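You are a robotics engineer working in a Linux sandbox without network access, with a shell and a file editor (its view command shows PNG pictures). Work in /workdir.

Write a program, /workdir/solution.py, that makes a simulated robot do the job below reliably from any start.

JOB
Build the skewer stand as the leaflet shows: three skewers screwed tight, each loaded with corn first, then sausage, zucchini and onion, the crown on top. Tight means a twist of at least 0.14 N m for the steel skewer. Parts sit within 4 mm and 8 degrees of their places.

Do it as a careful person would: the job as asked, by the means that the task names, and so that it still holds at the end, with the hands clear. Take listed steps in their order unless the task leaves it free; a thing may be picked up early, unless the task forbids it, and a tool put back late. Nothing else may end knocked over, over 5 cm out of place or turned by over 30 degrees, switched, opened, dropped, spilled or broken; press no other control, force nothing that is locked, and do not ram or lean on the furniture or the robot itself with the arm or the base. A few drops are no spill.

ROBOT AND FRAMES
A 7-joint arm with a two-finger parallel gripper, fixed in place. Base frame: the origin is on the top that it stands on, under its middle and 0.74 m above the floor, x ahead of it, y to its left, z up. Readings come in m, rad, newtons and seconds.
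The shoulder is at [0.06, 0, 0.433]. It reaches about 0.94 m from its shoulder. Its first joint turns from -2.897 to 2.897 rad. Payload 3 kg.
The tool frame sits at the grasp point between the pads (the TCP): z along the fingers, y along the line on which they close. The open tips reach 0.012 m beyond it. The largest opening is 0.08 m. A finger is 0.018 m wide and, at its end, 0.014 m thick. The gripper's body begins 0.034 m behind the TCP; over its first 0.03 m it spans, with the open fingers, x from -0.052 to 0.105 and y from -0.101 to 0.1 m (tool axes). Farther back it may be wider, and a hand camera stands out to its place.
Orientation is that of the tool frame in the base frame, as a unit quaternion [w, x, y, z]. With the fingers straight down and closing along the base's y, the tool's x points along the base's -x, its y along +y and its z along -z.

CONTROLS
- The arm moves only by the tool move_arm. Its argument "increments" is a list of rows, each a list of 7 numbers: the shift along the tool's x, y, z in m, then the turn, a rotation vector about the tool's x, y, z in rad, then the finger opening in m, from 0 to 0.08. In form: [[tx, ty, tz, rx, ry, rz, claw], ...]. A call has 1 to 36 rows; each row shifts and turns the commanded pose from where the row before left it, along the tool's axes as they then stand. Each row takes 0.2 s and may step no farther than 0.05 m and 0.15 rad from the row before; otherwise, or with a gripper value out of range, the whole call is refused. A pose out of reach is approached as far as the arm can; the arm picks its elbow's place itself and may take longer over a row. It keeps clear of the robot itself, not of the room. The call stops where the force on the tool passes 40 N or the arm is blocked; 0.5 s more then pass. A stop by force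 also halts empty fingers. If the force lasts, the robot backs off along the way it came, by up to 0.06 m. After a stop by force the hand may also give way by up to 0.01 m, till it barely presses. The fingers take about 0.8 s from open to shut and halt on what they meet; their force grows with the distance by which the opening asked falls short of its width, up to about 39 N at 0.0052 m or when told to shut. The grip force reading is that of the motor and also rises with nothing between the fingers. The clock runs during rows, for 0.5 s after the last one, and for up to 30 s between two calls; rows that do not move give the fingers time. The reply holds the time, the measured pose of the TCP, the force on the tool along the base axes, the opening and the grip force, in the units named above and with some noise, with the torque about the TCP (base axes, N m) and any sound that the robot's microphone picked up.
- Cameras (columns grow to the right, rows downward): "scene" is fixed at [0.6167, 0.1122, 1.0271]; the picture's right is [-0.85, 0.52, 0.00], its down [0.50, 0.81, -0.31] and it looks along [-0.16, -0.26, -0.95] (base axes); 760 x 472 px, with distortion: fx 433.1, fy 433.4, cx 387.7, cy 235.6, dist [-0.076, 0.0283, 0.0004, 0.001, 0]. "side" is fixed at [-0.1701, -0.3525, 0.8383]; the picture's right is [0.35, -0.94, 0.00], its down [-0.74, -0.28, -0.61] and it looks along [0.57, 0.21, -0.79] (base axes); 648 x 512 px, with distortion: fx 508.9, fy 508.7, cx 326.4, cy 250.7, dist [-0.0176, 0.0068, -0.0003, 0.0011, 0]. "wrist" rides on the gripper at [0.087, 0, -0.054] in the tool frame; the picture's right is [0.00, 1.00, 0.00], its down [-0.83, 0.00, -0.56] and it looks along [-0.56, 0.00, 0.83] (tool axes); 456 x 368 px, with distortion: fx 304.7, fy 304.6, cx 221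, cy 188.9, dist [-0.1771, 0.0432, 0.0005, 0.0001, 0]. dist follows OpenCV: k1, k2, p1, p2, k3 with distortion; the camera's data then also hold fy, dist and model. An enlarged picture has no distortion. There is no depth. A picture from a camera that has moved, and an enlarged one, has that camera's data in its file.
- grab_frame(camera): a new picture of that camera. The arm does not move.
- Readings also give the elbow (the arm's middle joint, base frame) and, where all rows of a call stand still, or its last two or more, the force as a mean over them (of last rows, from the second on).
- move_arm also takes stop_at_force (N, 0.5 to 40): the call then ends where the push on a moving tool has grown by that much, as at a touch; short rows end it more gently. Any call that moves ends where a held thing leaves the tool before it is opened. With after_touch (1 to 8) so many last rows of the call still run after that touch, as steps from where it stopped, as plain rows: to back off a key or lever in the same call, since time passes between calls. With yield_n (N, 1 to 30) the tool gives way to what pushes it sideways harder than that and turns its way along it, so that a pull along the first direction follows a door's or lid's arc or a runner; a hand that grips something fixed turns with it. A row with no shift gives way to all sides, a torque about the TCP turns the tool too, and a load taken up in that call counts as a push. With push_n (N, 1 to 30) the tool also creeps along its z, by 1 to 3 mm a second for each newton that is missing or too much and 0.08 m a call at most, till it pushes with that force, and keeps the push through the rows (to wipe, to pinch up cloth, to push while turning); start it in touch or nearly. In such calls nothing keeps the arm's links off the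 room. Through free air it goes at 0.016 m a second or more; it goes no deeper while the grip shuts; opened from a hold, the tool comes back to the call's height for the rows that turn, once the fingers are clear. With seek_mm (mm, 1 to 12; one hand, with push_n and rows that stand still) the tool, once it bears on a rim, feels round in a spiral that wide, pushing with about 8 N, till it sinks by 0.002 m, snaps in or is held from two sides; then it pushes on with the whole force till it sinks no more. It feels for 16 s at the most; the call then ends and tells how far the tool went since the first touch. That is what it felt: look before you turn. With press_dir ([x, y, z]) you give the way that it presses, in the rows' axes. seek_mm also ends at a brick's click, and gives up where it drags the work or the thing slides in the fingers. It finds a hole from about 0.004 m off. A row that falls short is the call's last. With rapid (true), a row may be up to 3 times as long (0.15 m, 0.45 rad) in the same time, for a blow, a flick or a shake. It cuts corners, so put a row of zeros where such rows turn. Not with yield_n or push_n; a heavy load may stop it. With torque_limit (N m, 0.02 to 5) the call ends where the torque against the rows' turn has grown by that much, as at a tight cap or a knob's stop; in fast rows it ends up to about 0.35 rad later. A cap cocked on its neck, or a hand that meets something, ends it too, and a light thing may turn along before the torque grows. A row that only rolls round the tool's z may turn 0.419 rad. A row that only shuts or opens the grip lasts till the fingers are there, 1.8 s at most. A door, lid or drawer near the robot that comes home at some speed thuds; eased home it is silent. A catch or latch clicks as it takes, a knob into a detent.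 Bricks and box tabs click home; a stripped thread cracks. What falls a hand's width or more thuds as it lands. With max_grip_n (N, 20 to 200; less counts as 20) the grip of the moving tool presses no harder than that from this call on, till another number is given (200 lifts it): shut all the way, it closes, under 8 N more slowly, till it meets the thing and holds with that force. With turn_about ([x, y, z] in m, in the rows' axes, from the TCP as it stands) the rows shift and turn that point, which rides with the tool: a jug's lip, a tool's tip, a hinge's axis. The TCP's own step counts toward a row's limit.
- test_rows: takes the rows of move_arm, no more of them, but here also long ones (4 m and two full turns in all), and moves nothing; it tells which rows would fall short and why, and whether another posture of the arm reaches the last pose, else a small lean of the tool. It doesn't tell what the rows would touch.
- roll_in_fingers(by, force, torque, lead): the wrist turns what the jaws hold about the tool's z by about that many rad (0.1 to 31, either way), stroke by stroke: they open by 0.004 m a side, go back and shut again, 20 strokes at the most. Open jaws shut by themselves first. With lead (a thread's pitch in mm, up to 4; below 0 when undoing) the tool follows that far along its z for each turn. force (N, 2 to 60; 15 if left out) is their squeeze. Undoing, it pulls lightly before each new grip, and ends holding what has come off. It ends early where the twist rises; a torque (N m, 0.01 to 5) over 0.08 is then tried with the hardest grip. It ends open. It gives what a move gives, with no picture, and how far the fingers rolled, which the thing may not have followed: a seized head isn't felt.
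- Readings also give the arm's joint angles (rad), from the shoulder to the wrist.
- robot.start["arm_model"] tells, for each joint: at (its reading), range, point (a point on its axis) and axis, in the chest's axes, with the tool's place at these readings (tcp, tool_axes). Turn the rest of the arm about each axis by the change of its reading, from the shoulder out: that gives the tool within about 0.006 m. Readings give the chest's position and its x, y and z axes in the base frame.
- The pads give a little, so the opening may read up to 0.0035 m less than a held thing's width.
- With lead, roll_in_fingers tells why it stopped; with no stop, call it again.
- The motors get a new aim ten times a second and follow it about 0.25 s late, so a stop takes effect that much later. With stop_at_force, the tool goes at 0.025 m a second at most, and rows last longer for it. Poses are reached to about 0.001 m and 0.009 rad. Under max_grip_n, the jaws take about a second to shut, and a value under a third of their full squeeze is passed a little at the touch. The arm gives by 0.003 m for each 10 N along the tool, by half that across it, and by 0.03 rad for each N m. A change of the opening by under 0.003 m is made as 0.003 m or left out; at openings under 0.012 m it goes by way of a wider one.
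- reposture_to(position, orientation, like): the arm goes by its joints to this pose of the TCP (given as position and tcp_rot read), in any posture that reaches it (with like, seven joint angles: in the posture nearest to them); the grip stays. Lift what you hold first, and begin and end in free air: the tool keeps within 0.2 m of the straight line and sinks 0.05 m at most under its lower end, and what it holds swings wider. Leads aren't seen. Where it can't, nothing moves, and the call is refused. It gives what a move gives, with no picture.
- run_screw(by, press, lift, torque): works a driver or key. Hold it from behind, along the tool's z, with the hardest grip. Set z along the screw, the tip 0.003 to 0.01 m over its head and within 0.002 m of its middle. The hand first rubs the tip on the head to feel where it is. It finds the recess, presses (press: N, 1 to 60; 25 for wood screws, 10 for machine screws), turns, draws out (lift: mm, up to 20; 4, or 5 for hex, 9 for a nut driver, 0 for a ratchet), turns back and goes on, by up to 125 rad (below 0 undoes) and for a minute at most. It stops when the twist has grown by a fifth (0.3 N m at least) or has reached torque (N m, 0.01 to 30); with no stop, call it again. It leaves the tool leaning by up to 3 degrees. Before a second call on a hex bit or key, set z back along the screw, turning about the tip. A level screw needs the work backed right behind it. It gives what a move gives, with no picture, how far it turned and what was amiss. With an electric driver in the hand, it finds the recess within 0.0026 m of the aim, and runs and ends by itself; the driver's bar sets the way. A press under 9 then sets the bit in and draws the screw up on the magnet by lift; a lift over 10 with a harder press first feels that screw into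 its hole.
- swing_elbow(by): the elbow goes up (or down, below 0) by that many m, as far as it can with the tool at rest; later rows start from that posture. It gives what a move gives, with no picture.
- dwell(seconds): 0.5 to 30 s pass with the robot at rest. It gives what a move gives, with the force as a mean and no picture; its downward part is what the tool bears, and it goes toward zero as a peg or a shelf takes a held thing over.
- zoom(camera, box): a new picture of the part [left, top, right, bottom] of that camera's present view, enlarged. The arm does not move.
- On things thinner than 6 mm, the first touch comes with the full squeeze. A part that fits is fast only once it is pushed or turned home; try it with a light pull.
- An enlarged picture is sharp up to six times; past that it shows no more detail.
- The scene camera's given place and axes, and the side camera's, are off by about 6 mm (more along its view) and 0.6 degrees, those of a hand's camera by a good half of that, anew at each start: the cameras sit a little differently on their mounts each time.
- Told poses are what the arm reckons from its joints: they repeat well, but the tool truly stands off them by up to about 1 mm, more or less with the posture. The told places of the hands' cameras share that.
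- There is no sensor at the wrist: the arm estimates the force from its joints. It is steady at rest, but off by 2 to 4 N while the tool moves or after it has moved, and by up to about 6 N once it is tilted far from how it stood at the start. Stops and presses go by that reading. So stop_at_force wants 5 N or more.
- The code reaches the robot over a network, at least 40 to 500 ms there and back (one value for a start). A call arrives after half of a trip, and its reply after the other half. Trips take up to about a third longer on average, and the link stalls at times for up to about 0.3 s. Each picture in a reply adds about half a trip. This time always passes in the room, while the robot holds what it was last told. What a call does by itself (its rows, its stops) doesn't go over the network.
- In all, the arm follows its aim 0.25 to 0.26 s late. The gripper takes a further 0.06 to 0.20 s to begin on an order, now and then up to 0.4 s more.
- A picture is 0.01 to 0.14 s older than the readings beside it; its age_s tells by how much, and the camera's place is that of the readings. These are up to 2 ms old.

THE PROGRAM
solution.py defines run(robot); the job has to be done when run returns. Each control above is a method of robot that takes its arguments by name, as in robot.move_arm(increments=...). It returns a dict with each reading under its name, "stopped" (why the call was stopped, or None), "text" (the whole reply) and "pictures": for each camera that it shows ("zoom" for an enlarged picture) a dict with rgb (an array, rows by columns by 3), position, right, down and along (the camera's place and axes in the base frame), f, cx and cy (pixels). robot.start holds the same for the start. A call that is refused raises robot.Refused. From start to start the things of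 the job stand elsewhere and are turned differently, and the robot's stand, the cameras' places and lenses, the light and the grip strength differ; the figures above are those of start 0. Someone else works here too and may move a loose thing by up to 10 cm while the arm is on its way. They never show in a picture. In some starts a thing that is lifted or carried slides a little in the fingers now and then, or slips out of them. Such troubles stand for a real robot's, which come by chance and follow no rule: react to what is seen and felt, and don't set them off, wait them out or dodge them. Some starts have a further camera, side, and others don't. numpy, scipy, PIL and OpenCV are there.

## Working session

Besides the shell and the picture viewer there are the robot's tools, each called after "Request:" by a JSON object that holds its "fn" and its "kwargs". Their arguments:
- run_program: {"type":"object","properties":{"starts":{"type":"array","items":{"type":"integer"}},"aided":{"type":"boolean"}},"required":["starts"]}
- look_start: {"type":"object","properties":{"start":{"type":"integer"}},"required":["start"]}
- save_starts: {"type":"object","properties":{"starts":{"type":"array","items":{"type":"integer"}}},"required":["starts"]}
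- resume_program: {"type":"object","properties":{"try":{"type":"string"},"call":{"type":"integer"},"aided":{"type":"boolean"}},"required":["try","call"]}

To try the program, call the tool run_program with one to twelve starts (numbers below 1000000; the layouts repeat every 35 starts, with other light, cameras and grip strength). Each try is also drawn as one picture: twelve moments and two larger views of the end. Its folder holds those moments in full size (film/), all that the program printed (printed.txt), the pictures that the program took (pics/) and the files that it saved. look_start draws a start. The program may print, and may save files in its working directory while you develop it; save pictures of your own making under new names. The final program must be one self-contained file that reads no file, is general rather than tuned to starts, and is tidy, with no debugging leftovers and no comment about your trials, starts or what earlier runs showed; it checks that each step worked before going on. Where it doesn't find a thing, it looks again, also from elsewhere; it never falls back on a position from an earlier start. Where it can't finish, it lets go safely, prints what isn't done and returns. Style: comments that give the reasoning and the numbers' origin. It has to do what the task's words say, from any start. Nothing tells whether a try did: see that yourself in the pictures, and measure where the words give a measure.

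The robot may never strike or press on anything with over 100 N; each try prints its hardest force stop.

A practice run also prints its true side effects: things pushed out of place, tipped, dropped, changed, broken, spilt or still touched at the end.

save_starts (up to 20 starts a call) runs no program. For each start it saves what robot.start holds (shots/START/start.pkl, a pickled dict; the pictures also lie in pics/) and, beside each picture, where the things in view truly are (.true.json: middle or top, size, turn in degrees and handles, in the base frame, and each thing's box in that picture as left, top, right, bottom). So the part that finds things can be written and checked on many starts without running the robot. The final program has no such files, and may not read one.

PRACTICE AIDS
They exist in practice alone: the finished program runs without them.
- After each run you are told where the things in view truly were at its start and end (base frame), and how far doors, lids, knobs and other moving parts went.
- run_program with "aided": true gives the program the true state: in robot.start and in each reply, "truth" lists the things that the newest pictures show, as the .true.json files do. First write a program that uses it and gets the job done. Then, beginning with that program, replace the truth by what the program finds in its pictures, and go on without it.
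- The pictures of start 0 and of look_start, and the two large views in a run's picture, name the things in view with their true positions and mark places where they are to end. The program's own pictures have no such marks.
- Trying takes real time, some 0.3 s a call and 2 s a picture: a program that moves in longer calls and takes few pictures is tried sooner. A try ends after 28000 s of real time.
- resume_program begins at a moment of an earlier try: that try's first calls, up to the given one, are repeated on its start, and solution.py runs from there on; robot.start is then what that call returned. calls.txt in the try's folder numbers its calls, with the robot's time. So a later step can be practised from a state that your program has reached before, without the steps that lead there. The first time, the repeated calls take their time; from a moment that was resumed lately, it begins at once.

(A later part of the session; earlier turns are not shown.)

```bash
cd /workdir; cat src/i_scout.py; cat dev/e20.py dev/t66.py dev/mk.py
```

```text
# ---------------------------------------------------------------------------- finding things


# How far the hand camera may sit from its told place, by the robot's description.
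SEAT_DOUBT = np.array([0.003, 0.003, 0.007, 0.006, 0.006, 0.006])


class Setback(Exception):
    """A step went wrong in a way that another try may mend."""


def top_of(kind):
    """Height of the face by which a part is known."""
    return FOODS[kind].height if kind in FOODS else {"skewer": FOOT_HEIGHT, "crown": KNOB_TOP}[kind]


class Scout:
    """Finds the room, the pan and the parts, and keeps track of them."""

    def __init__(self, robot):
        self.robot, self.arm, self.camera = robot, Arm(robot), Camera(robot.start)
        self.layout, self.held, self.surveyed = None, None, False
        self.way_out = []  # poses from the present work up to where the hand may travel

    def look(self):
        picture = self.robot.grab_frame(camera="wrist")["pictures"]["wrist"]
        return View(picture, self.camera, self.arm.reading["opening"])

    def move(self, poses, **options):
        if not self.arm.follow(list(poses), **options):
            if self.layout:
                self.layout.bumps.append(self.arm.tool)
            raise Setback(self.arm.reading["stopped"])

    def travel(self, goal):
        route = self.layout.route(self.arm.tool, goal, self.arm.reading["opening"], self.held)
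        if route.gap < LEAST:
            raise Setback("there is no clear way")
        self.move(route.path, rest=2)
        self.arm.lift_elbow()

    def withdraw(self):
        """Go up by the way that was planned, from its nearest pose on."""
        way, self.way_out = list(self.way_out), []
        if way:
            nearest = np.argmin([np.linalg.norm(tool[:3, 3] - self.arm.tool[:3, 3]) for tool in way])
            self.move(way[min(nearest + 1, len(way) - 1):])

    def unwind(self):
        """Turn a wound upper arm back, high up and with the hand empty.

        Where the robot finds no way to, it does farther out, where that arm stands upright.
        """
        angle, _, _, twist, _, _ = polar(self.arm.tool)
        for radius in (0.4, 0.53):
            goal = from_polar([angle, radius, 0.36, np.clip(twist, -0.5, 1.0), 0, 0])
            if self.arm.winding > 1.0 and self.layout.gaps(goal[None, None], 0.08)[0] > ENOUGH:
                self.travel(goal)
                with suppress(self.robot.Refused):
                    self.arm.swing_to(goal)

    def survey(self):
        """Look all round from high up, where nothing stands, then closer where needed."""
        self.camera = Camera(self.robot.start)
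        angle, _, _, twist, _, _ = polar(self.arm.tool)
        self.move(arc(self.arm.tool, from_polar([angle, 0.36, 0.42, twist, 0, 0])))
        views = []
        for angle in np.linspace(1, -1, 7) * np.copysign(TURN / 4, angle):
            self.arm.swing_to(hand_pose(SHOULDER * [1, 1, 0] + 0.35 * level(angle) + 0.48 * UP, 0, 0.33))
            views.append(self.look())
        self.camera.wood = wood_colour(views)
        self.layout = Layout(find_room(views))
        self.find_pan(views)
        around = self.circle_pan(HOVER)
        self.fit_pan(around, SEAT_DOUBT)
        views += around
        self.layout.room = find_room(views)
        for view in views:
            self.notice(view)
        self.search(NEEDED)
        self.fit_pan(around + self.circle_pan(0.1), SEAT_DOUBT)
        self.camera.doubt, self.layout.order, self.surveyed = 0.002, self.layout.best_order(), True

    def places_to_search(self, first):
        """Each look covers about 0.4 by 0.5 m, so these overlap. A second round looks from elsewhere."""
        grid = place(self.layout.room.corner, list(product((0.15, 0.4, 0.65), (0.15, 0.45, 0.72), [0.0])))
        grid = grid[self.layout.room.distance(grid) > 0]
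        return [*first, *sorted(grid, key=lambda point: apart(point, first[0] if first else self.layout.room.corner[:3, 3]))] * 2

    def looks_round(self, first=()):
        eyes = []
        for point in self.places_to_search(first):
            tool = self.layout.vantage(point, eyes)
            if tool is not None and self.layout.route(self.arm.tool, tool, 0.08, self.held).gap > LEAST:
                self.travel(tool)
                view = self.look()
                eyes.append(view.eye)
                yield view

    def find_pan(self, views):
        room = self.layout.room
        for batch in chain([views], ([view] for view in self.looks_round())):
            found = [one for view in batch for one in spot(view, "pan", *view.footprint(), least=0.4)
                     if room.on_table(one.pose[:3, 3], 0.05) and room.in_line(view.eye, one.pose[:3, 3])]
            if found:
                self.layout.pan = max(found, key=lambda one: one.score).pose
                return
        raise Setback("the pan is nowhere to be seen")

    def circle_pan(self, height, count=4, hidden=True):
        """Views of the pan from up to four sides; the arm cannot hold the hand upright nearer than 0.33."""
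        middle = self.layout.pan[:3, 3]
        middle = middle + max(0, 0.33 - apart(middle, SHOULDER)) * level(bearing(middle))
        twists = sorted((-1.0, 0.3, 1.6, 2.9), key=lambda twist: abs(twist - polar(self.arm.tool)[3]))[:count]
        views = []
        for twist in sorted(twists, reverse=bool(polar(self.arm.tool)[3] > np.mean(twists))):
            top = max(height, HOVER)
            path = descents(hand_pose(middle + height * UP, twist)[None], top - height)
            if self.layout.gaps(path, 0.08, self.held)[0] > ENOUGH:
                self.travel(path[0, -1])
                self.way_out = path[0]
                self.move(path[0, :1], rest=2)
                views.append(self.hide_known(self.look()) if hidden else self.look())
                self.withdraw()
        return views

    def fit_pan(self, views, seat_doubt=np.zeros(6)):
        """Measure the pan in several views. The camera's true seat is the one with which they agree."""
        if not views:
            raise Setback("the hand cannot get over the pan")
        pan = self.layout.pan
        for doubt, reach, share in ((0.004, 0.015, 1), (0.0013, 0.003, 0.6)):
            pan, support, _ = fit(pan_shape, pan, views, (doubt, doubt, 0, 0, 0, 10 * doubt), reach, share * seat_doubt)
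        if support < 0.65:
            raise Setback("the pan is not where it was")
        self.layout.pan = pan

    def follow_pan(self):
        """The pan is loose: measure it anew after work on it, and search for it if it has gone."""
        height = HOVER + (GRIPS[self.held.kind][0] if self.held else 0)
        views = self.circle_pan(height, 2)
        try:
            self.fit_pan(views)
        except Setback:
            self.find_pan([self.look()])
            self.fit_pan(self.circle_pan(height))

    def watch_pan(self, view):
        """The hand must not go down beside a stand that someone has moved."""
        middle = self.layout.pan[:3, 3]
        if any(apart(one.pose[:3, 3], middle) > 0.015 for one in spot(view, "pan", middle, 0.22, least=0.5)[:1]):
            raise Setback("the pan is not where it was")

    def hide_known(self, view):
        """Leave what stands on the pan and what the hand holds out of a view."""
        for part in self.layout.built() + ([Part(self.held.kind, view.tool @ self.held.pose)] if self.held else []):
            hide_part(view, part.kind, part.pose)
        return view

    def plain_sight(self, view, part):
        """Whether a view must show a part, if that is where it is thought to be."""
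        top = place(part.pose, top_of(part.kind) * UP)
        return (view.tones(circle(0.028, 0, 12, top)).seen.all() and unit(view.eye - top) @ part.pose[:3, 2] > 0.75
                and self.layout.room.in_line(view.eye, top))

    def plausible(self, view, kind, top):
        """Whether a loose part can be where a view shows the like of its top."""
        room = self.layout.room
        if kind == "skewer":  # the crown's rings and the board's corners look like a foot
            if (any(apart(top, crown.spot) < STUD_CIRCLE + 0.008 for crown in self.sure_of("crown"))
                    or room.board.distance(top * [1, 1, 0]) < 0.005):
                return False
        return room.on_table(top, 0.01) and room.in_line(view.eye, top) and apart(top, self.layout.pan[:3, 3]) > PAN_RADIUS

    def notice(self, view):
        """Bring the list of loose parts up to date with a view; a near one counts more than a far one."""
        layout = self.layout
        self.hide_known(view)
        # The corn's pale core looks like a zucchini, so corn goes first where two kinds are seen in one place.
        found = sorted(((one.score + (kind == "corn"), kind, one) for kind in NEEDED
                        for one in spot(view, kind, *view.footprint())), key=lambda entry: -entry[0])
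        confirmed = []
        for _, kind, one in found:
            top = place(one.pose, top_of(kind) * UP)
            if not self.plausible(view, kind, top) or any(apart(top, other.spot) < 0.02 for other in confirmed):
                continue
            there = [old for old in layout.loose if apart(old.spot, top) < 0.02]
            if kind == "zucchini" and any(old.kind == "corn" for old in there):
                confirmed += [old for old in there if old.kind == "corn"]
                continue
            part = next((old for old in there if old.kind == kind), None)
            if part is None:
                part = Part(kind, one.pose, 0.0)
                layout.loose.append(part)
            distance = np.linalg.norm(view.eye - top)
            if distance < part.seen_from or (distance < 0.4 and apart(part.spot, top) > 0.008):
                part.pose, part.seen_from = layout.room.rests(kind, one.pose)[0], distance
            gain = 1.5 * (one.score - 0.3) * ramp(distance, 1.1, 0.4)
            for other in {part, *there}:
                other.belief = min(1.0, other.belief + (gain if other is part else -gain))
            confirmed.append(part)
        for part in layout.loose:
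            if part not in confirmed and self.plain_sight(view, part):
                part.belief -= 0.6 * ramp(np.linalg.norm(view.eye - part.spot), 0.7, 0.35)
        layout.loose = [part for part in layout.loose if part.belief > 0]

    def sure_of(self, kind):
        return [part for part in self.layout.loose if part.kind == kind and part.belief >= SURE and part.misses < 2]

    def search(self, wanted, first=()):
        """Look round till so many loose parts of each kind are known; returns whether they are."""
        def complete():
            return all(len(self.sure_of(kind)) >= count for kind, count in wanted.items())

        doubtful = [part.spot for part in self.layout.likely() if part.kind in wanted and part.belief < SURE]
        for view in [] if complete() else self.looks_round([*first, *doubtful]):
            self.notice(view)
            if complete():
                break
        return complete()

    def locate(self, part, views):
        """Measure a part's pose exactly; returns whether the last view bears it out."""
        lean, yaw = 0.08 * (part.kind in FOODS), 0.05 * (part.kind == "crown")
        rise = 0.002 * (part.kind in FOODS)
        top = pose(place(part.pose, top_of(part.kind) * UP), part.pose[:3, :3])
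        guesses = self.layout.room.rests(part.kind, top) + [part.pose]
        found = max((fit(SHAPES[part.kind], guess, views, (0.003, 0.003, rise, lean, lean, yaw), 0.01)
                     for guess in guesses), key=lambda one: one.support)
        if tilt(found.pose) < 0.07:
            flat = self.layout.room.flat(found.pose)
            found = fit(SHAPES[part.kind], flat, views, (0.0015, 0.0015, 0, 0, 0, yaw / 4), 0.003)
        last = fit(SHAPES[part.kind], found.pose, views[-1:], np.zeros(6), 0.0)
        if last.support < 0.45 or last.count < 24:
            return False
        part.pose, part.seen_from = found.pose, 0.0
        return True

    def in_place(self, part):
        """Whether a part on the stand is seen within 0.004 of its place, from here or from another side."""
        def seen(view):
            found = fit(SHAPES[part.kind], part.pose, [view], (0.0006, 0.0006, 0.004, 0.02, 0.02, 0), 0.004)
            return found.support > 0.6 and found.count >= 24 and abs(found.pose - part.pose)[2, 3] < 0.004
        return seen(self.look()) or any(map(seen, self.circle_pan(HOVER + 0.03, hidden=False)))

    def locate_pan(self, view):
        """Measure the pan anew in a view taken from where the hand is about to work."""
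        self.hide_known(view)
        found = likelier(*(fit(pan_shape, self.layout.pan, [view], (doubt, doubt, 0, 0, 0, turn), 3 * doubt)
                           for doubt, turn in ((0.001, 0.005), (0.003, 0.03))))
        if found.count >= 40 and found.support < 0.6:
            raise Setback("the pan is not where it was")
        if found.count >= 40:
            self.layout.pan = found.pose
def restore(robot,run,n):
    S=pickle.load(open(f'/workdir/runs/{run}/states.pkl','rb'))[0]; st=S[max(k for k in S if k<=n)]
    b=Builder.__new__(Builder); b.robot=robot; b.arm=Arm(robot); b.camera=Camera.__new__(Camera); b.camera.__dict__.update(error=st['error'],wood=st['wood'],seat=st['seat'],doubt=0.002)
    L=b.layout=Layout(Room(*st['room']),st['pan']); L.order=st.get('order',(0,1,2)); L.stacks=[list(x) for x in st['stacks']]; L.loose=[Part(*p) for p in st['loose']]
    b.held=st['held'] and Part(*st['held'][:2]); b.in_sight=st['held'] and st['held'][2]; b.surveyed=True; b.way_out=[]
    if b.held: b.arm.opening=0.0
    return b
def yaw(b,i):
    T=b.robot.grab_frame(camera='scene')['truth']
    s=[t['yaw'] for t in T if t['name']=='steel skewer' and apart(t['centre'],b.layout.stud(i)[:3,3])<0.02]
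    if not s: T=T+b.robot.grab_frame(camera='wrist')['truth']; s=[t['yaw'] for t in T if t['name']=='steel skewer' and apart(t['centre'],b.layout.stud(i)[:3,3])<0.02]
    p=[t for t in T if t['name']=='skewer pan'][0]
    return (40-(s[0]-p['yaw']) if s else None),p['centre'][:2],p['yaw']
def gripat(side,roll,lean,h,x,z):
    turn = Rotation.align_vectors([UP, (1, 0, 0)], [unit(np.array([lean, roll * side, -1])), (1, 0, 0)],weights=[np.inf, 1])[0].as_matrix()
    return pose(h * UP, turn) @ pose((-x, 0, -z))
def _run(robot):
    b=restore(robot,'036_start22',164); a=b.arm; i=1; stud=b.layout.stud(i)
    def stroke(start,ang,step=0.03,off=(0,0,0),n=200,**k):
        a.grip(0.0,max_grip_n=n); o,g=a.reading['opening'],a.reading['grip_force']
        d=np.array([unit(start[:3,0]*[1,1,0]),unit(start[:3,1]*[1,1,0]),UP]).T@off
        P=[shifted(p,d) for p in [start]+b.turning(i,start,ang,step)]; a.send(a.rows(P),**k); a.grip(0.04); b.move([start]); return g
    base=(0.14,0.62,0.025,0.003,0.009)
    def plan(side,v): return b.layout.plan_turn(i,gripat(side,*v),HOVER-0.025,0.04,[2])[0]
    def loosen():
        p=plan(-1,base); b.reach_down([p],'foot'); L=b.turning(i,p.path[0],0.26)[-1]; b.move([L])
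        for _ in range(4):
            y=yaw(b,i)[0]
            if y<-20: break
            stroke(L,-min(0.26,np.radians(y+24)))
        b.move([p.path[0]]); b.withdraw()
    for side,v,off,step in VARIANTS:
        loosen(); p=plan(side,v)
        if p.gap<0.003: print(side,v,'gap',p.gap); continue
        try: b.reach_down([p],'foot')
        except Setback as e: print(side,v,'touch',a.reading['position']); b.withdraw(); continue
        Y=[yaw(b,i)[0]]
        for _ in range(4): g=stroke(p.path[0],0.26,step,off,20); Y.append(yaw(b,i)[0])
        print(side,v,off,step,'gap %.0f'%(p.gap*1e3),Y,g); b.withdraw()
B=(0.14,0.62,0.025,0.003,0.009); Z=(0,0,0)
VARIANTS=[(s,(r,lean,h,x,z),Z,0.03) for s,r,lean,h,x,z in (
(1,0.14,0.8,0.025,-0.001,0.009),(1,0.14,0.8,0.025,-0.004,0.009),(1,0.14,1.0,0.025,-0.002,0.009),(1,0.14,1.0,0.025,-0.006,0.009),
(1,0.14,0.8,0.025,-0.001,0.006),(1,0.14,0.8,0.028,-0.001,0.009),(1,0.14,0.8,0.022,-0.002,0.009),(1,0.2,0.8,0.025,-0.002,0.009),
(-1,0.14,0.8,0.025,-0.002,0.009),(-1,0.14,1.0,0.025,-0.004,0.009))]
from lib import *
import re
np.set_printoptions(legacy='1.25')
for d in sorted(glob.glob('/workdir/runs/029_*')+glob.glob('/workdir/runs/036_*')):
    run=d.split('/')[-1]; R=Replay(run); T=open(R.dir+'/trace.txt').read()
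    looks=[c for c in R.calls if c[10]]
    g=None
    for i in range(3):
        try: a=T.index('TIGHTEN %d'%i)
        except ValueError: continue
        nt=int(re.findall(r'(\d+)/\d+ TIGHTEN %d'%i,T)[0]); sk=re.findall(r'(\d+)/\d+   sink off.* z 0.01[5-9]',T[:a])
        n0=int(sk[-1]); b=R.builder(nt+9); stud=b.layout.stud(i)[:3,3]
        tw=[(int(x),float(y)) for x,y in re.findall(r'(\d+)/\d+   twist (\S+)',T[a:])][:4]
        def yaw(c,tol=0.012):
            s=[t for t in c[10] if t['name']=='steel skewer' and apart(t['centre'],stud)<tol]; p=[t for t in c[10] if t['name']=='skewer pan']
            return (s[0]['yaw']-p[0]['yaw'],s[0]['centre'][2]) if s and p else None
        y0=[yaw(c) for c in looks if c[0]<=n0 and c[0]>n0-8 and yaw(c)]
        y1=[yaw(c) for c in looks if nt<=c[0]<tw[0][0]-4 and yaw(c)]
        y2=[yaw(c) for c in looks if c[0]>tw[-1][0] and yaw(c)]
        if not(y0 and y1 and y2): continue
        C={c[0]:c for c in R.calls}
        print(run,i,'rod %4.0f foot %4.0f last %4.0f'%tuple(np.degrees(wrap(np.radians(y0[-1][0]-y))) for y in (y1[-1][0],y2[0][0],y2[-1][0])),'felt %.2f'%np.mean([t[1] for t in tw]),'side %+d'%np.sign(tool_of(C[tw[0][0]])[2,1]),'twist %.0f'%np.degrees(polar(tool_of(C[tw[0][0]]))[3]),'in pan %.0f'%np.degrees(wrap(heading(tool_of(C[tw[0][0]])[:3,0])-heading(stud-b.layout.pan[:3,3]))),'F',[np.round(np.linalg.norm(np.subtract(C[t[0]-2][6],C[t[0]-1][6])[:2]),0) for t in tw],'o',[C[t[0]-2][8] for t in tw])
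# builds solution.py = src + the given dev files
import sys,glob
src=''.join(open(f).read() for f in sorted(glob.glob('/workdir/src/[a-y]_*.py')))
for f in sys.argv[1:]: src+='\n'+open(f).read()
open('/workdir/solution.py','w').write(src)
```

View /workdir/start0/pics/000_scene.png

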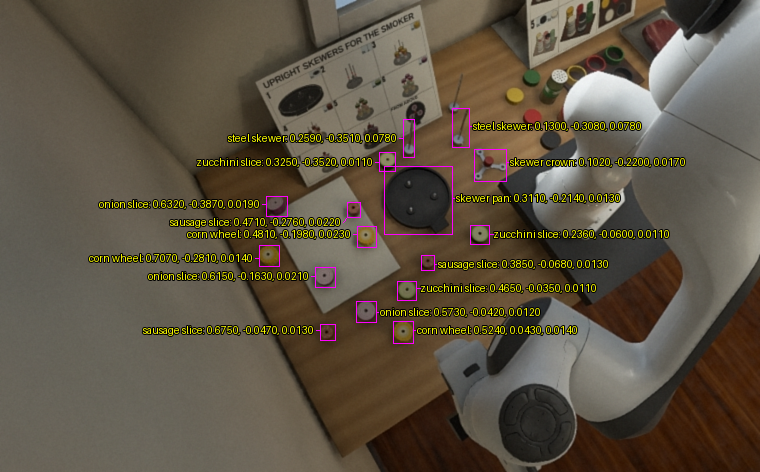

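```bash
cd /workdir; cat dev/lib.py dev/trace.py dev/aid.py dev/brief.sh; cat src/f_world.py
```

```text
import sys, glob, pickle, json
sys.path.insert(0,'/workdir/dev')
exec(''.join(open(f).read() for f in sorted(glob.glob('/workdir/src/[a-y]_*.py'))))
from mont import mont
from data import truth
np.set_printoptions(precision=4,suppress=True,linewidth=200)
def surveys(only=None):
    out={}
    for f in sorted(glob.glob('/workdir/runs/01[34]_start*/log.pkl')):
        s=int(f.split('start')[1].split('/')[0])
        if only and s not in only: continue
        log,st=pickle.load(open(f,'rb')); cam=Camera(st)
        out[s]=[View(c,cam,0.08) for l,c,t in log]
    return out
def bgr(v,s=1,gam=0.8):
    return cv2.resize((255*(v.rgb[:,:,::-1]/255.)**gam).astype(np.uint8),None,fx=s,fy=s,interpolation=cv2.INTER_CUBIC)
def dots(im,q,s=1,col=(0,0,255),r=0):
    for p in q: cv2.circle(im,tuple(np.round((p+0.5)*s-0.5).astype(int)),r,col,-1)
def show(L,cols,w): mont(L,'/workdir/pics/v.png',cols,w)
KIND={'corn wheel':'corn','sausage slice':'sausage','zucchini slice':'zucchini','onion slice':'onion','steel skewer':'skewer','skewer crown':'crown','skewer pan':'pan'}
def true_pose(t,room=None):
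    k=KIND[t['name']]; c=np.array(t['centre']); yaw=np.radians(t['yaw'])
    if k=='pan': return pose(c*[1,1,0],(yaw-np.pi/2)*UP)@pose((-0.0117,0,0))
    if k=='crown': return pose(c-0.017*UP,(yaw+np.pi/2)*UP)@pose((-0.0105,0,0))
    P=pose(c)
    if t['tilt']>3 and room is not None and k in FOODS:
        l=place(inverse(room.frames[1]),c); d=np.r_[l[:2]-BOARD[0,:2],BOARD[1,:2]-l[:2]]; i=d.argmin()
        out=room.corner[:3,:3]@[[-1,0,0],[0,-1,0],[1,0,0],[0,1,0]][i]
        P=pose(c,np.cross(UP,out)*np.radians(t['tilt']))
    return P@pose(-(FOODS[k].height if k in FOODS else SKEWER_LENGTH)/2*UP)
def true_layout(s):
    room=Room(*pickle.load(open('/workdir/dev/rooms.pkl','rb'))[s]); T=[t for t in truth(s) if t['name'] in KIND]
    lay=Layout(room,[true_pose(t) for t in T if t['name']=='skewer pan'][0])
    lay.loose=[Part(KIND[t['name']],true_pose(t,room)) for t in T if t['name']!='skewer pan']
    return lay
def load(run):
    d=glob.glob(f'/workdir/runs/{run}')[0]; log,st=pickle.load(open(d+'/log.pkl','rb')); cam=Camera(st)
    files=[f for f in sorted(glob.glob(d+'/pics/*_wrist.png'),key=lambda f:int(f.split('/')[-1].split('_')[0])) if '/000_' not in f]
    assert len(files)>=len(log),(len(files),len(log))
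    for e,f in zip(log,files):
        e['file']=f; e['view']=View(dict(e['pic'],rgb=cv2.imread(f)[:,:,::-1]),cam,e['opening'])
    return log,st,cam
def offsets(shape,frame,v,reach=0.002):
    """rows: body xyz, along xyz, outward offset (m), clear, for the points in view"""
    E=shape(place(inverse(frame),v.eye)); tagged=[]
    p=Probe(v,shape,frame,reach); o,c=p.peaks()
    return np.c_[E[p.use,:6],o,c]
def calibrated(run,s):
    log,st,cam=load(run); lay=true_layout(s); cam.wood=wood_colour([e['view'] for e in log[:7]])
    V=[e['view'] for e in log if e['tag'].startswith('pan')]
    f=fit(pan_shape,lay.pan,V,(0.003,0.003,0,0,0,0.03),0.012,seat_doubt=(0.003,0.003,0.007,0.006,0.006,0.006))
    f=fit(pan_shape,f.pose,V,(0.001,0.001,0,0,0,0.01),0.003,seat_doubt=(0.002,0.002,0.002,0.004,0.004,0.004))
    cam.doubt=0.002
    for e in log: e['view']=View(dict(e['pic'],rgb=cv2.imread(e['file'])[:,:,::-1]),cam,e['opening'])
    return log,cam,f.pose
def crop(v,P,size,pts=None,n=380,gam=0.7):
    q=v.pixels(P); h=size*v.focal[0]/np.linalg.norm(P-v.eye)/2; k=2*h/n
    M=np.array([[k,0,q[0]-h],[0,k,q[1]-h]]); im=cv2.warpAffine(bgr(v,1,gam),M,(n,n),flags=cv2.INTER_CUBIC|cv2.WARP_INVERSE_MAP)
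    if pts is not None:
        for p in (v.pixels(pts)-q+h)/k: cv2.circle(im,tuple(np.round(p).astype(int).clip(-999,999)),1,(0,0,255),-1)
    return im
def drawn(v,shape,frame,size,z=0.012,**k): return crop(v,place(frame,(0,0,z)),size,place(frame,shape(place(inverse(frame),v.eye))[:,:3]),**k)
def quick(s):
    """the calibrated views of run 016, from the stored calibration"""
    log,st,cam=load(f'016_start{s}'); cam.error,cam.wood,pan=pickle.load(open('/workdir/dev/cal.pkl','rb'))[s]; cam.doubt=0.002
    for e in log: e['view']=View(dict(e['pic'],rgb=cv2.imread(e['file'])[:,:,::-1]),cam,e['opening'])
    return log,cam,pan
class Replay:
    """views and states of a traced run"""
    def __init__(s,run):
        s.dir=glob.glob(f'/workdir/runs/{run}')[0]; d=pickle.load(open(s.dir+'/states.pkl','rb')); s.states,s.views=d[:2]; s.calls=d[2] if len(d)>2 else None
        s.files=[f for f in sorted(glob.glob(s.dir+'/pics/*_wrist.png'),key=lambda f:int(f.split('/')[-1].split('_')[0])) if '/000_' not in f]
    def state(s,n):
        ks=sorted(s.states); return s.states[max([k for k in ks if k<=n] or ks[:1])]
    def builder(s,n):
        st=s.state(n); b=Builder.__new__(Builder); b.camera=Camera.__new__(Camera); b.camera.__dict__.update(error=st['error'],wood=st['wood'],seat=st['seat'],doubt=0.002)
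        L=b.layout=Layout(Room(*st['room']),st['pan']); L.order=st.get('order',(0,1,2)); L.stacks=[list(x) for x in st['stacks']]; L.loose=[Part(*p) for p in st['loose']]
        b.held=st['held'] and Part(*st['held'][:2]); b.in_sight=st['held'] and st['held'][2]; return b
    def view(s,n,b=None):
        b=b or s.builder(n); k=min(range(len(s.views)),key=lambda k:abs(s.views[k][0]-n)); f=s.files[k]
        j=json.load(open(f[:-4]+'.json')); j['rgb']=cv2.imread(f)[:,:,::-1]
        if len(s.views[k])>2: j.update(s.views[k][2])
        j.setdefault('f',j.get('fx')); return View(j,b.camera,s.views[k][1])
def masked(v): im=bgr(v); im[v.open==0]=im[v.open==0]//2+np.uint8([60,0,0]); return im
def true_at(R,n,room):
    """true parts at call n of an aided run (the newest truth that lists them)"""
    T=next((c[10] for c in R.calls if c[0]>=n and c[10]),None)
    return [Part(KIND[t['name']],true_pose(t,room)) for t in T or [] if t['name'] in KIND and t['name']!='skewer pan']
def fk(s,q):
    """joint points and axes in the base frame"""
    m=pickle.load(open(f'/workdir/shots/{s}/start.pkl','rb'))['arm_model']; T=pose((0,0,0.433)); pts=[];axs=[]
    for k in range(7):
        p,a=np.array(m['point'][k]),unit(np.array(m['axis'][k])); pts.append(place(T,p)); axs.append(T[:3,:3]@a)
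        T=T@pose(p,a*(q[k]-m['at'][k]))@pose(-p)
    return np.array(pts),np.array(axs),T@pose(m['tcp'],np.transpose(m['tool_axes']))
def tool_of(c): w,x,y,z=c[4]; return pose(c[3],Rotation.from_quat([x,y,z,w]).as_matrix())
# dev only: prints what the job does, and the truth beside it when aided
import time as _time, traceback as _tb, pickle
np.set_printoptions(precision=4,suppress=True,linewidth=200)
_KIND={'corn wheel':'corn','sausage slice':'sausage','zucchini slice':'zucchini','onion slice':'onion','steel skewer':'skewer','skewer crown':'crown','skewer pan':'pan'}
class _Spy:
    def __init__(s,r): s.r=r; s.start=r.start; s.Refused=r.Refused; s.n=0; s.t=0; s.truth=r.start.get('truth')
    def __getattr__(s,name):
        f=getattr(s.r,name)
        def g(**k):
            s.n+=1; o=f(**k); s.t=o.get('time',s.t)
            if o.get('truth'): s.truth=o['truth']
            _CALLS.append((s.n,s.t,name,*[o.get(k) for k in ('position','tcp_rot','joint angles','wrist_force','wrist_torque','opening','stopped','truth')]))
            heard=[l for l in o['text'].split('\n') if l.startswith('heard')]
            if o.get('stopped') or heard: _say(s,'  !',(o.get('stopped') or '').split(';')[0].replace('the force on the tool changed by as much as was asked','touch')[:150],*heard,'z',o['position'][2],'F',o['wrist_force'])
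            return o
        return g
_OUT=open('trace.txt','w'); _CALLS=[]
def _say(r,*a): print('%d/%.0f'%(r.n,r.t),*a,file=_OUT,flush=True)
def print(*a,_p=print,**k):
    _p(*a,**k)
    if 'file' not in k: _p('>>',*a,file=_OUT,flush=True)
def _near(r,kind,p):
    c=[t for t in (r.truth or []) if _KIND.get(t['name'])==kind]
    if not c: return ''
    t=min(c,key=lambda t:np.linalg.norm(np.array(t['centre'])-p)); return 'true-est %s tilt %s'%(((np.array(t['centre'])-p)*1e3).round(1),t['tilt'])
def _mid(kind,P): return place(P,(0.0105,0,0.017) if kind=='crown' else (0,0,(FOODS[kind].height if kind in FOODS else 0.156)/2))
def _wrap(cls,name,after,before=None):
    f=getattr(cls,name)
    def g(self,*a,**k):
        if before: before(self,*a,**k)
        o=f(self,*a,**k)
        if after: after(self,o,*a,**k)
        return o
    setattr(cls,name,g)
_VIEWS=[]
def _looked(s,v): (_VIEWS.append((s.robot.n,v.opening,dict(position=v.told[:3,3],right=v.told[:3,0],down=v.told[:3,1],along=v.told[:3,2]))),_keep(s))
_wrap(Scout,'look',_looked)
def _state(s):
    L=s.layout
    return dict(error=s.camera.error,wood=s.camera.wood,seat=s.camera.seat,room=(L.room.corner,*L.room.frames),pan=L.pan,order=L.order,stacks=[list(x) for x in L.stacks],loose=[(p.kind,p.pose,p.belief) for p in L.loose],held=s.held and (s.held.kind,s.held.pose,s.in_sight))
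_STATES={}
def _keep(s):
    if s.layout: _STATES[s.robot.n]=_state(s)
def _surveyed(s,o):
    _say(s.robot,'surveyed; seat',(s.camera.error[:3,3]*1e3).round(1),'pan',s.layout.pan[:2,3],_near(s.robot,'pan',place(s.layout.pan,(0.0117,0,0.013))),{k:[round(float(p.belief),1) for p in s.layout.loose if p.kind==k] for k in NEEDED})
_wrap(Scout,'survey',_surveyed)
_wrap(Scout,'locate',lambda s,o,part,views:(len(views)>1 or not o) and _say(s.robot,'  locate',len(views),part.kind,o,part.spot.round(3),'tilt %.0f'%np.degrees(tilt(part.pose)),_near(s.robot,part.kind,_mid(part.kind,part.pose))))
_wrap(Handler,'close_in',lambda s,p,part,*a:_say(s.robot,'  plan gap %.0f lean %.2f r %.2f twist %.0f q3 %.2f'%(p.gap*1e3,np.pi-tilt(p.path[0]),apart(part.spot,SHOULDER),np.degrees(polar(p.path[0])[3]),s.arm.reading['joint angles'][2])))
def _cg(s,view):
    _keep(s); P=view.tool@s.held.pose; now=s.measure_held(view,s.in_sight,0.002); d=inverse(s.in_sight)@now.pose
    _say(s.robot,'  held o',s.arm.reading['opening'],'ref-est',((s.in_sight-s.held.pose)[:3,3]*1e3).round(1),'now-ref',((now.pose-s.in_sight)[:3,3]*1e3).round(1),'%.1f deg s%.2f'%(np.degrees(np.linalg.norm(rotation_vector(d))),now.support),_near(s.robot,s.held.kind,_mid(s.held.kind,P)))
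_wrap(Handler,'check_grip',None,_cg)
_wrap(Scout,'locate_pan',lambda s,o,v:apart(s._pan[:3,3],s.layout.pan[:3,3])>0.0006 and _say(s.robot,'  pan moved',((s.layout.pan-s._pan)[:2,3]*1e3).round(1),'%.2f deg'%np.degrees(rotation_vector(s.layout.pan@inverse(s._pan))[2])),lambda s,v:setattr(s,'_pan',s.layout.pan))
_wrap(Scout,'follow_pan',lambda s,o:_say(s.robot,'  follow_pan',((s.layout.pan-s._pan0)[:2,3]*1e3).round(1),'%.2f deg'%np.degrees(rotation_vector(s.layout.pan@inverse(s._pan0))[2]),_near(s.robot,'pan',place(s.layout.pan,(0.0117,0,0.013)))),lambda s:setattr(s,'_pan0',s.layout.pan))
def _st(a,o,point,target,n): a._aim=(point,target); a._off=(place(a.tool,point)-target)[:2]
_wrap(Arm,'steer',_st)
_wrap(Arm,'sink',lambda a,o,*x,**k:k and _say(a.robot,'  sink off',(a._off*1e3).round(1),'->',((place(a.tool,a._aim[0])-a._aim[1])[:2]*1e3).round(1),'z %.4f'%place(a.tool,a._aim[0])[2]))
_wrap(Arm,'swing_to',None,lambda a,g:a.robot.n>40 and _say(a.robot,'  reposture from',np.round(a.reading['joint angles'],2)))
for _n in ('screw_on','tighten','load','set_down'):
    _wrap(Builder,_n,None,lambda s,*a,_n=_n:(_keep(s),_say(s.robot,_n.upper(),*a)))
def _tr(s,index,*a): _say(s.robot,'  skewer',[(t['centre'][2],t['yaw'],t['tilt']) for t in (s.robot.truth or []) if t['name']=='steel skewer' and apart(t['centre'],s.layout.stud(index)[:3,3])<0.02])
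_wrap(Builder,'screw_on',lambda s,o,i:_tr(s,i)); _wrap(Builder,'tighten',lambda s,o,i:(_tr(s,i),))
_wrap(Builder,'wrench',lambda s,o,*a:_say(s.robot,'  twist %.2f'%o,_CALLS[-4][8]))
_wrap(Scout,'in_place',lambda s,o,part:_say(s.robot,'  in_place',o,'looks',sum(v[0]>s._n0 for v in _VIEWS),_near(s.robot,part.kind,_mid(part.kind,part.pose))),lambda s,p:setattr(s,'_n0',s.robot.n))
def _sw(a):
    out=unit(Posture(a.tool[None]).wrist[0]-SHOULDER); left,e=unit(np.cross(UP,out)),a.reading['elbow']-SHOULDER
    return np.arctan2(e@left,e@np.cross(out,left))
_wrap(Arm,'lift_elbow',lambda a,o:abs(a._s[0])>0.2 and _say(a.robot,'  elbow %.2f -> %.2f q3 %.2f'%(a._s[0],_sw(a),a.reading['joint angles'][2]),((a.tool-a._s[1])[:3,3]*1e3).round(1)),lambda a:setattr(a,'_s',(_sw(a),a.tool)))
_wrap(Layout,'best_pull',lambda s,o,part,like:print('pull',part.kind,o))
_run=run
def run(robot):
    spy=_Spy(robot); t0=_time.time()
    try: _run(spy)
    except Exception: print(_tb.format_exc())
    finally:
        _say(spy,'END real %.0f cpu %.0f'%(_time.time()-t0,_time.process_time())); pickle.dump((_STATES,_VIEWS,_CALLS),open('states.pkl','wb'))
import pickle
np.set_printoptions(precision=4,suppress=True,linewidth=200)
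ROOMS={0: ([0.311, -0.226], [[0.7721, -0.586, 1.5708], [0.7805, -0.5865, 1.572], [0.7701, -0.588, 1.5675]]), 1: ([0.214, -0.373], [[0.6801, -0.6935, 1.5704], [0.6724, -0.6929, 1.5724], [0.6723, -0.6849, 1.5698]]), 2: ([0.428, 0.039], [[1.005, 0.1047, 2.3609], [1.0052, 0.1032, 2.356], [0.9984, 0.1014, 2.3596]]), 3: ([0.28, -0.325], [[0.7305, -0.6938, 1.5685], [0.7299, -0.6938, 1.567], [0.7274, -0.6912, 1.5684]]), 4: ([0.339, -0.173], [[0.7841, -0.5368, 1.5694], [0.7778, -0.5379, 1.5685], [0.781, -0.5346, 1.5684]]), 5: ([0.329, 0.101], [[1.0037, 0.1575, 2.3477], [1.0072, 0.1615, 2.3446], [0.9965, 0.1586, 2.3488]]), 6: ([0.224, -0.356], [[0.6795, -0.6928, 1.575], [0.6707, -0.6917, 1.5774], [0.6729, -0.6894, 1.5749]]), 7: ([0.313, -0.323], [[0.7724, -0.6908, 1.5747], [0.7637, -0.6926, 1.5773], [0.7642, -0.6904, 1.575]]), 8: ([0.301, 0.331], [[0.6951, 0.7815, 3.1361], [0.694, 0.78, 3.1375], [0.6929, 0.7755, 3.1362]]), 9: ([0.322, -0.324], [[0.771, -0.6819, 1.5756], [0.7603, -0.6829, 1.5831], [0.7599, -0.6775, 1.5755]]), 10: ([0.344, -0.289], [[0.774, -0.6367, 1.5708], [0.7686, -0.6366, 1.5663], [0.773, -0.637, 1.5694]]), 11: ([0.378, -0.309], [[0.8363, -0.6485, 1.5726], [0.8231, -0.6489, 1.572], [0.8269, -0.6442, 1.5731]]), 12: ([0.33, -0.325], [[0.7784, -0.6861, 1.564], [0.7676, -0.688, 1.5636], [0.7716, -0.6847, 1.5637]]), 13: ([0.28, -0.325], [[0.7384, -0.667, 1.5703], [0.7293, -0.671, 1.5707], [0.7323, -0.6679, 1.5711]]), 14: ([0.317, 0.389], [[0.6464, 0.8217, 3.1416], [0.6477, 0.8211, -3.1389], [0.6366, 0.822, -3.1406]]), 15: ([0.357, -0.102], [[0.9389, -0.0399, 2.3535], [0.9349, -0.0501, 2.3561], [0.9285, -0.0417, 2.3545]]), 16: ([0.356, 0.32], [[0.695, 0.7768, 3.1335], [0.6954, 0.7795, 3.1353], [0.6921, 0.772, 3.1344]]), 17: ([0.482, -0.011], [[1.029, 0.0584, 2.3527],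 [1.0274, 0.0555, 2.3519], [1.0256, 0.0577, 2.3539]]), 18: ([0.281, -0.317], [[0.7312, -0.6807, 1.5596], [0.7204, -0.6799, 1.5611], [0.7233, -0.6766, 1.5614]]), 19: ([0.488, 0.038], [[1.0383, 0.1385, 2.3611], [1.0413, 0.1404, 2.3578], [1.0343, 0.1376, 2.3606]]), 20: ([0.258, -0.313], [[0.7359, -0.6532, 1.5777], [0.7322, -0.6528, 1.579], [0.73, -0.6436, 1.5763]]), 21: ([0.316, -0.334], [[0.7985, -0.6809, 1.5631], [0.7856, -0.6817, 1.5623], [0.7898, -0.6798, 1.5631]]), 22: ([0.448, -0.001], [[1.0243, 0.0445, 2.3501], [1.0161, 0.0396, 2.3534], [1.0151, 0.0431, 2.3511]]), 23: ([0.269, -0.343], [[0.7329, -0.6465, 1.5708], [0.7303, -0.6467, 1.5659], [0.7317, -0.6472, 1.5676]]), 24: ([0.28, -0.225], [[0.7205, -0.5888, 1.5678], [0.7296, -0.5884, 1.5678], [0.7201, -0.5873, 1.5664]]), 25: ([0.289, 0.305], [[0.6905, 0.7818, 3.133], [0.6921, 0.7714, 3.1311], [0.6896, 0.7756, 3.1325]]), 26: ([0.38, -0.275], [[0.8442, -0.6266, 1.5772], [0.8367, -0.6264, 1.5767], [0.8374, -0.6294, 1.5786]]), 27: ([0.489, -0.039], [[1.0347, 0.0676, 2.3476], [1.0062, 0.0367, 2.3506], [1.0236, 0.066, 2.3477]]), 28: ([0.23, -0.325], [[0.6976, -0.6964, 1.5639], [0.6854, -0.697, 1.5623], [0.6925, -0.6948, 1.5655]]), 29: ([0.278, -0.317], [[0.7298, -0.6911, 1.5812], [0.7211, -0.69, 1.5837], [0.723, -0.6863, 1.5825]]), 30: ([0.312, -0.378], [[0.7796, -0.707, 1.5725], [0.7715, -0.7065, 1.5713], [0.7728, -0.6942, 1.5696]]), 31: ([0.33, -0.325], [[0.7928, -0.6939, 1.5708], [0.7706, -0.6964, 1.5699], [0.7926, -0.6942, 1.5699]]), 32: ([0.275, -0.322], [[0.7297, -0.6728, 1.5702], [0.7239, -0.6773, 1.5712], [0.7213, -0.6719, 1.5713]]), 33: ([0.41, 0.09], [[1.0065, 0.1728, 2.3531], [1.0014, 0.1667, 2.3518], [1.0011, 0.1692, 2.3533]]), 34: ([0.332, 0.119], [[0.9701, 0.1394, 2.3623], [0.9703, 0.137, 2.3554], [0.9652, 0.1372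, 2.3617]])}
< truncated lines 176-180 >
...-0.017*UP,(yaw+np.pi/2)*UP)@pose((-0.0105,0,0))
    P=pose(c)
    if t['tilt']>3 and room is not None and k in FOODS:
        l=place(inverse(room.frames[1]),c); d=np.r_[l[:2]-BOARD[0,:2],BOARD[1,:2]-l[:2]]; i=d.argmin()
        out=room.corner[:3,:3]@[[-1,0,0],[0,-1,0],[1,0,0],[0,1,0]][i]
        P=pose(c,np.cross(UP,out)*np.radians(t['tilt']))
    return P@pose(-(FOODS[k].height if k in FOODS else SKEWER_LENGTH)/2*UP)

def aid_layout(T):
    T=[t for t in T if t['name'] in KIND]; pan=[true_pose(t) for t in T if t['name']=='skewer pan'][0]
    s=min(ROOMS,key=lambda s:apart(ROOMS[s][0],pan[:3,3])); room=Room(*[pose((x,y,0),a*UP) for x,y,a in ROOMS[s][1]])
    lay=Layout(room,pan); lay.loose=[Part(KIND[t['name']],true_pose(t,room)) for t in T if t['name']!='skewer pan']
    return lay
def tell(a,tag=''):
    l=a.reading; print(tag,'p',l['position'],'F',np.round(l['wrist_force'],1),'q',np.round(l['joint angles'],2),'o',l['opening'],l['stopped'] or '')
LOG=[]
def snap(robot,a,cam,tag,**extra):
    g=robot.grab_frame(camera='wrist'); p=g['pictures']['wrist']
    LOG.append(dict(tag=tag,pic={k:v for k,v in p.items() if k!='rgb'},truth=g.get('truth'),opening=a.reading['opening'],tool=a.tool,**extra))
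    return View(p,cam,a.reading['opening'])
def dump(robot):
    st=dict(robot.start); st['pictures']={'wrist':{k:v for k,v in st['pictures']['wrist'].items() if k!='rgb'}}
    pickle.dump((LOG,st),open('log.pkl','wb'))
#!/bin/bash
# the unusual lines of a run's traces
for d in /workdir/runs/$1; do echo "== $(basename $d) $(tail -1 $d/trace.txt) pecks: $(awk '/SCREW_ON|LOAD/{if(n>1)printf "%s:%d ",k,n; n=0;k=$2$3} /sink off/{n++} END{if(n>1)printf "%s:%d",k,n}' $d/trace.txt)"
grep -B${2:-0} -A${3:-0} ">>\|left the tool\|blocked\|limit at\|in_place False\|crack" $d/trace.txt | cut -c1-175; done


# ---------------------------------------------------------------------------- clearance

SHOULDER = np.array([0.06, 0.0, 0.433])  # from the robot's description
# Twist is the hand's heading less that of the arm; at 0 the camera is on the robot's side.
# The last joint allows -119 to 209 degrees, of which 14 at each end are kept in reserve.
TWIST_MIDDLE, TWIST_PLAY = np.radians(45), np.radians(150)
PLATE = np.array([[-0.19, -0.13, 0.06], [0.157, 0.217, 0.102]])  # the robot's foot plate
THIRDS = np.array([pose(turn=k * TURN / 3 * UP) for k in range(3)])
AMPLE = 0.03  # any wider gap is as good as this one


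class Box:
    """A block in some frame's axes, with its edges rounded by a radius."""

    def __init__(self, low, high, frame=np.eye(4), rounding=0.0):
        self.pose, self.rounding = frame @ pose(np.add(low, high) / 2), rounding
        self.half = (np.subtract(high, low) / 2 - rounding).clip(0)
        self.corners = place(self.pose, np.unique(self.half * list(product((-1, 1), repeat=3)), axis=0))

    def distance_within(self, points):
        """Distance of points given in the block's own axes; below 0 inside."""
        beyond = abs(points) - self.half
        return np.linalg.norm(beyond.clip(0), axis=-1) + beyond.max(-1).clip(max=0) - self.rounding

    def distance(self, points):
        return self.distance_within(place(inverse(self.pose), points))


def hand_boxes(opening):
    """The hand and wrist in tool axes."""
    boxes = [
        Box((-0.022, -0.102, -0.10), (0.022, 0.102, -0.034), rounding=0.008),  # body
        Box((-0.053, -0.015, -0.083), (-0.02, 0.015, -0.045), rounding=0.003),  # cable socket
        Box((0.02, -0.005, -0.098), (0.085, 0.005, -0.071)),  # camera stalk
        Box((-0.013,) * 3, (0.013,) * 3, pose((0.094, 0, -0.068), (0, -0.597, 0))),  # camera
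        Box((-0.044, -0.044, -0.156), (0.044, 0.044, -0.104), rounding=0.026),  # last link
        Box((-0.03, -0.094, -0.145), (0.03, 0, -0.10), rounding=0.02),  # its grip
        Box((-0.007, 0.03, -0.128), (0.007, 0.098, -0.09), rounding=0.007),  # the cable
        Box((-0.046, -0.046, -0.30), (0.046, 0.046, -0.11), rounding=0.046),  # its motor
    ]
    for side in (pose(), pose(turn=np.pi * UP)):
        boxes.append(Box((-0.009, opening / 2, -0.012), (0.009, opening / 2 + 0.014, 0.012), side))
        boxes.append(Box((-0.011, opening / 2, -0.037), (0.011, opening / 2 + 0.027, -0.012), side))
    return boxes


def drums(kind):
    """A part as upright cylinders: the middle of each one's underside, its radius and its height."""
    if kind in FOODS:
        return [(np.zeros(3), *FOODS[kind][:2])]
    if kind == "skewer":
        return [(np.zeros(3), FOOT_RADIUS, FOOT_HEIGHT), (np.zeros(3), ROD_RADIUS, SKEWER_LENGTH)]
    if kind == "pan":
        return ([(np.zeros(3), PAN_RADIUS, PAN_HEIGHT)]
                + [((HANDLE_END - 0.01, side * (HANDLE_SIDE - 0.01), 0), 0.011, PAN_HEIGHT) for side in (-1, 1)]
                + [(stud, ROD_RADIUS, STUD_TOP) for stud in -circle(STUD_CIRCLE, 0, 3)])
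    return ([(np.zeros(3), KNOB_RADIUS, KNOB_TOP)]
            + [(ring, RING_RADIUS, RING_HEIGHT) for ring in circle(STUD_CIRCLE, 0, 3)]
            + [(arm, 0.007, 2 * RING_HEIGHT) for arm in circle(STUD_CIRCLE / 2, 0, 3)])


def part_boxes(kind, frame):
    return [Box((-radius, -radius, 0), (radius, radius, height), frame @ pose(middle), min(radius, height) / 2.5)
            for middle, radius, height in drums(kind)]


@cache
def part_points(kind):
    """Points on a part's surface, 0.012 apart at most, so that no finger fits between."""
    return np.vstack([circle(radius, z, 3 + int(radius / 0.002), middle)
                      for middle, radius, height in drums(kind) for z in line([0], [height], 0.012)[:, 0]])


def hide_part(view, kind, frame):
    for middle, radius, height in drums(kind):
        view.hide(place(frame, np.vstack([circle(radius + 0.002, z, 12, middle) for z in (-0.001, height + 0.002)])))


class Posture:
    """The arm's posture for each of some tool poses, with the elbow up or swung to the left.

    The lengths are those of the arm's model: 0.327 from shoulder to elbow, 0.393 on to the
    wrist, 0.088 across to the last joint and 0.207 along that to the TCP. The forearm's own
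    axis runs 0.212 rad steeper than the line from elbow to wrist.
    """
    UPPER, FORE, STRETCHED = 0.3266, 0.3928, 0.7194

    def __init__(self, tools, swing=0.0):
        axis = tools[:, :3, 2]
        behind = tools[:, :3, 3] - 0.207 * axis
        hinge = left = unit(np.cross(UP, behind - SHOULDER))
        for _ in range(4):
            aside = unit(np.cross(hinge, axis))
            wrist = behind + 0.088 * aside
            span = np.linalg.norm(wrist - SHOULDER, axis=1, keepdims=True)
            out, left = (wrist - SHOULDER) / span, unit(np.cross(UP, wrist - SHOULDER))
            above = np.cos(swing) * np.cross(out, left) + np.sin(swing) * left
            left = np.cross(above, out)
            bend = np.arccos(((span ** 2 + self.FORE ** 2 - self.UPPER ** 2) / (2 * span * self.FORE)).clip(-1, 1))
            forearm = np.cos(bend + 0.212) * out - np.sin(bend + 0.212) * above
            # Where forearm and tool are nearly in line, the elbow gives way instead of the hinge.
            across = np.cross(forearm, axis)
            hinge = unit(across * np.sign(dot(across, left)) + 0.25 * left)
        elbow = wrist - self.FORE * (np.cos(bend) * out - np.sin(bend) * above)
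        self.wrist, self.span = wrist, span[:, 0]
        self.wrist_bend = np.arctan2(dot(np.cross(forearm, axis), hinge), dot(forearm, axis))[:, 0]
        self.twist = np.arctan2(-dot(tools[:, :3, 0], hinge), dot(tools[:, :3, 0], aside))[:, 0]
        balls = [(wrist - back * forearm + side * hinge, 0.05)  # the forearm bulges to the left
                 for back in (0, 0.08, 0.16) for side in (0, 0.04, 0.08)]
        balls += [(wrist - back * forearm, 0.065) for back in (0.24, 0.32)]
        balls += [(elbow + side * left, 0.07) for side in (-0.05, 0.05)]
        self.balls = np.stack([centre for centre, _ in balls], 1)
        self.radii = np.array([radius for _, radius in balls])

    def possible(self):
        """Whether the joints allow each pose: their ranges in the model, less a margin."""
        return ((self.span > 0.222) & (self.span < self.STRETCHED - 0.003) & (self.wrist_bend > -0.45)
                & (abs(wrap(self.twist - TWIST_MIDDLE)) < TWIST_PLAY))


class Room:
    """What stands fast: blocks, and points on the thin things that could poke the hand's flat sides."""

    def __init__(self, corner, leaflet, board):
        self.corner, self.frames = corner, (leaflet, board)
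        slope = pose((LEAFLET_FOOT, 0, 0), (0, -LEAFLET_LEAN, 0))
        length = LEAFLET_TOP / np.cos(LEAFLET_LEAN)
        self.card = Box((-0.006, LEAFLET_FROM, 0), (0, LEAFLET_TO, length), leaflet @ slope)
        self.prop = Box((-0.13, LEAFLET_FROM + OVERHANG, 0), (0, LEAFLET_TO - OVERHANG, length), leaflet @ slope)
        self.board, self.plate = Box(*BOARD, board), Box(*PLATE)
        self.fixtures = [
            Box((-1, -1, -1), (2, 0, 2), corner),  # side wall
            Box((-1, -1, -1), (-0.005, 2, 2), corner),  # back wall
            Box((-1, 0.3, 0.23), (0.03, 2, 2), corner),  # its window frame
            self.card, self.prop,
            Box((-0.13, WORK_WIDTH, 0), (0, 2, length), corner @ slope),  # the other leaflet
            Box((0, WORK_WIDTH, 0), (0.52, 2, 0.13), corner),  # the jars
        ]
        self.robot = [self.plate, Box((-0.085, -0.085, -0.43), (0.085, 0.085, 0.1), pose(SHOULDER), 0.085)]
        rim = self.plate.corners[[1, 3, 7, 5, 1]]
        inward = line([0], [OVERHANG], 0.01)[:, 0]
        ends = product([-0.002], [*LEAFLET_FROM + inward, *LEAFLET_TO - inward], line([0], [length], 0.01)[:, 0])
        self.points = np.vstack([place(leaflet @ slope, list(ends))]
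                                + [line(a, b, 0.012) - drop * UP for a, b in zip(rim, rim[1:]) for drop in (0, 0.04)])

    def distance(self, points, blocks=None):
        return np.min([block.distance(points) for block in blocks or self.fixtures + self.robot], 0)

    def headroom(self, points):
        """How far points are above the table or the cutting board."""
        return np.minimum(points[..., 2], self.board.distance(points))

    def past_board(self, points):
        """How far points lie beyond the board's edge, seen from above; below 0 on the board."""
        return (abs(place(inverse(self.board.pose), points)) - self.board.half)[..., :2].max(-1)

    def flat(self, frame):
        """A part's pose, laid flat on the table or the board."""
        height = BOARD_HEIGHT * (self.past_board(frame[:3, 3]) < 0)
        return pose((*frame[:2, 3], height), heading(frame[:3, 0]) * UP)

    def rests(self, kind, frame):
        """How a part seen about here may lie, the likeliest first: flat, or propped on the board's edge."""
        spot, found = frame[:3, 3] * [1, 1, 0], [self.flat(frame)]
        local, half, beyond = place(inverse(self.board.pose), spot) * [1, 1, 0], self.board.half, self.past_board(spot)
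        if kind in FOODS and -0.005 < beyond < FOODS[kind].radius + 0.015:
            radius, height = FOODS[kind][:2]
            outward = self.board.pose[:3, :3] @ unit((local - local.clip(0.01 - half, half - 0.01)) * [1, 1, 0])
            # Propped up, its top face lies about 0.007 farther out than its underside.
            lean = np.arctan(BOARD_HEIGHT / (radius + np.clip(beyond - 0.007, 0, radius)))
            propped = pose(spot + np.sin(lean) * (radius * UP - height * outward), lean * np.cross(UP, outward))
            found.insert(0 if 0.004 < beyond < radius + 0.003 else 1, propped)
        return found

    def in_line(self, eye, point):
        """Whether neither the leaflet nor the plate lies between an eye and a point."""
        return self.distance(line(eye, point, 0.005), [self.card, self.prop, self.plate]).min() > 0

    def on_table(self, point, margin=0.0):
        x, y, _ = place(inverse(self.corner), point)
        return margin < x < TABLE_DEPTH - margin and margin < y < WORK_WIDTH - margin

    def clearance(self, tools, boxes, points):
        """For each tool pose, the least gap from arm and boxes to the room or these points."""
        gap = least_over_corners(self.distance, tools, boxes)
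        points = np.vstack([points, self.points])
        tall = cKDTree(points[points[:, 2] > PLATE[1, 2] + 0.001])
        for swing in (-0.15, 0.3):  # on the way down the elbow drifts, mostly to the left
            arm = Posture(tools, swing)
            to_arm = np.minimum(self.distance(arm.balls, self.fixtures), tall.query(arm.balls)[0]) - arm.radii
            gap = np.minimum(gap, to_arm.min(1))
        tree = cKDTree(points)
        for box in boxes:
            # Only points that could narrow the gap count, and none where the hand is deep in something.
            frames = tools @ box.pose
            reach = (np.linalg.norm(box.half) + box.rounding + gap.clip(0, AMPLE)) * (gap > -0.01)
            near = tree.query_ball_point(frames[:, :3, 3], reach, return_sorted=False)
            owner = np.repeat(np.arange(len(tools)), [len(some) for some in near])
            offset = points[np.fromiter(chain(*near), int)] - frames[owner, :3, 3]
            np.minimum.at(gap, owner, box.distance_within(np.einsum("ni,nij->nj", offset, frames[owner, :3, :3])))
        return np.minimum(gap, AMPLE)


def least_over_corners(distance, tools, boxes):
    """For each tool pose, the least of a distance over the rounded corners of these boxes."""
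    corners = np.vstack([box.corners for box in boxes])
    rounding = np.concatenate([np.full(len(box.corners), box.rounding) for box in boxes])
    return (distance(corners @ tools[:, :3, :3].transpose(0, 2, 1) + tools[:, None, :3, 3]) - rounding).min(1)
```

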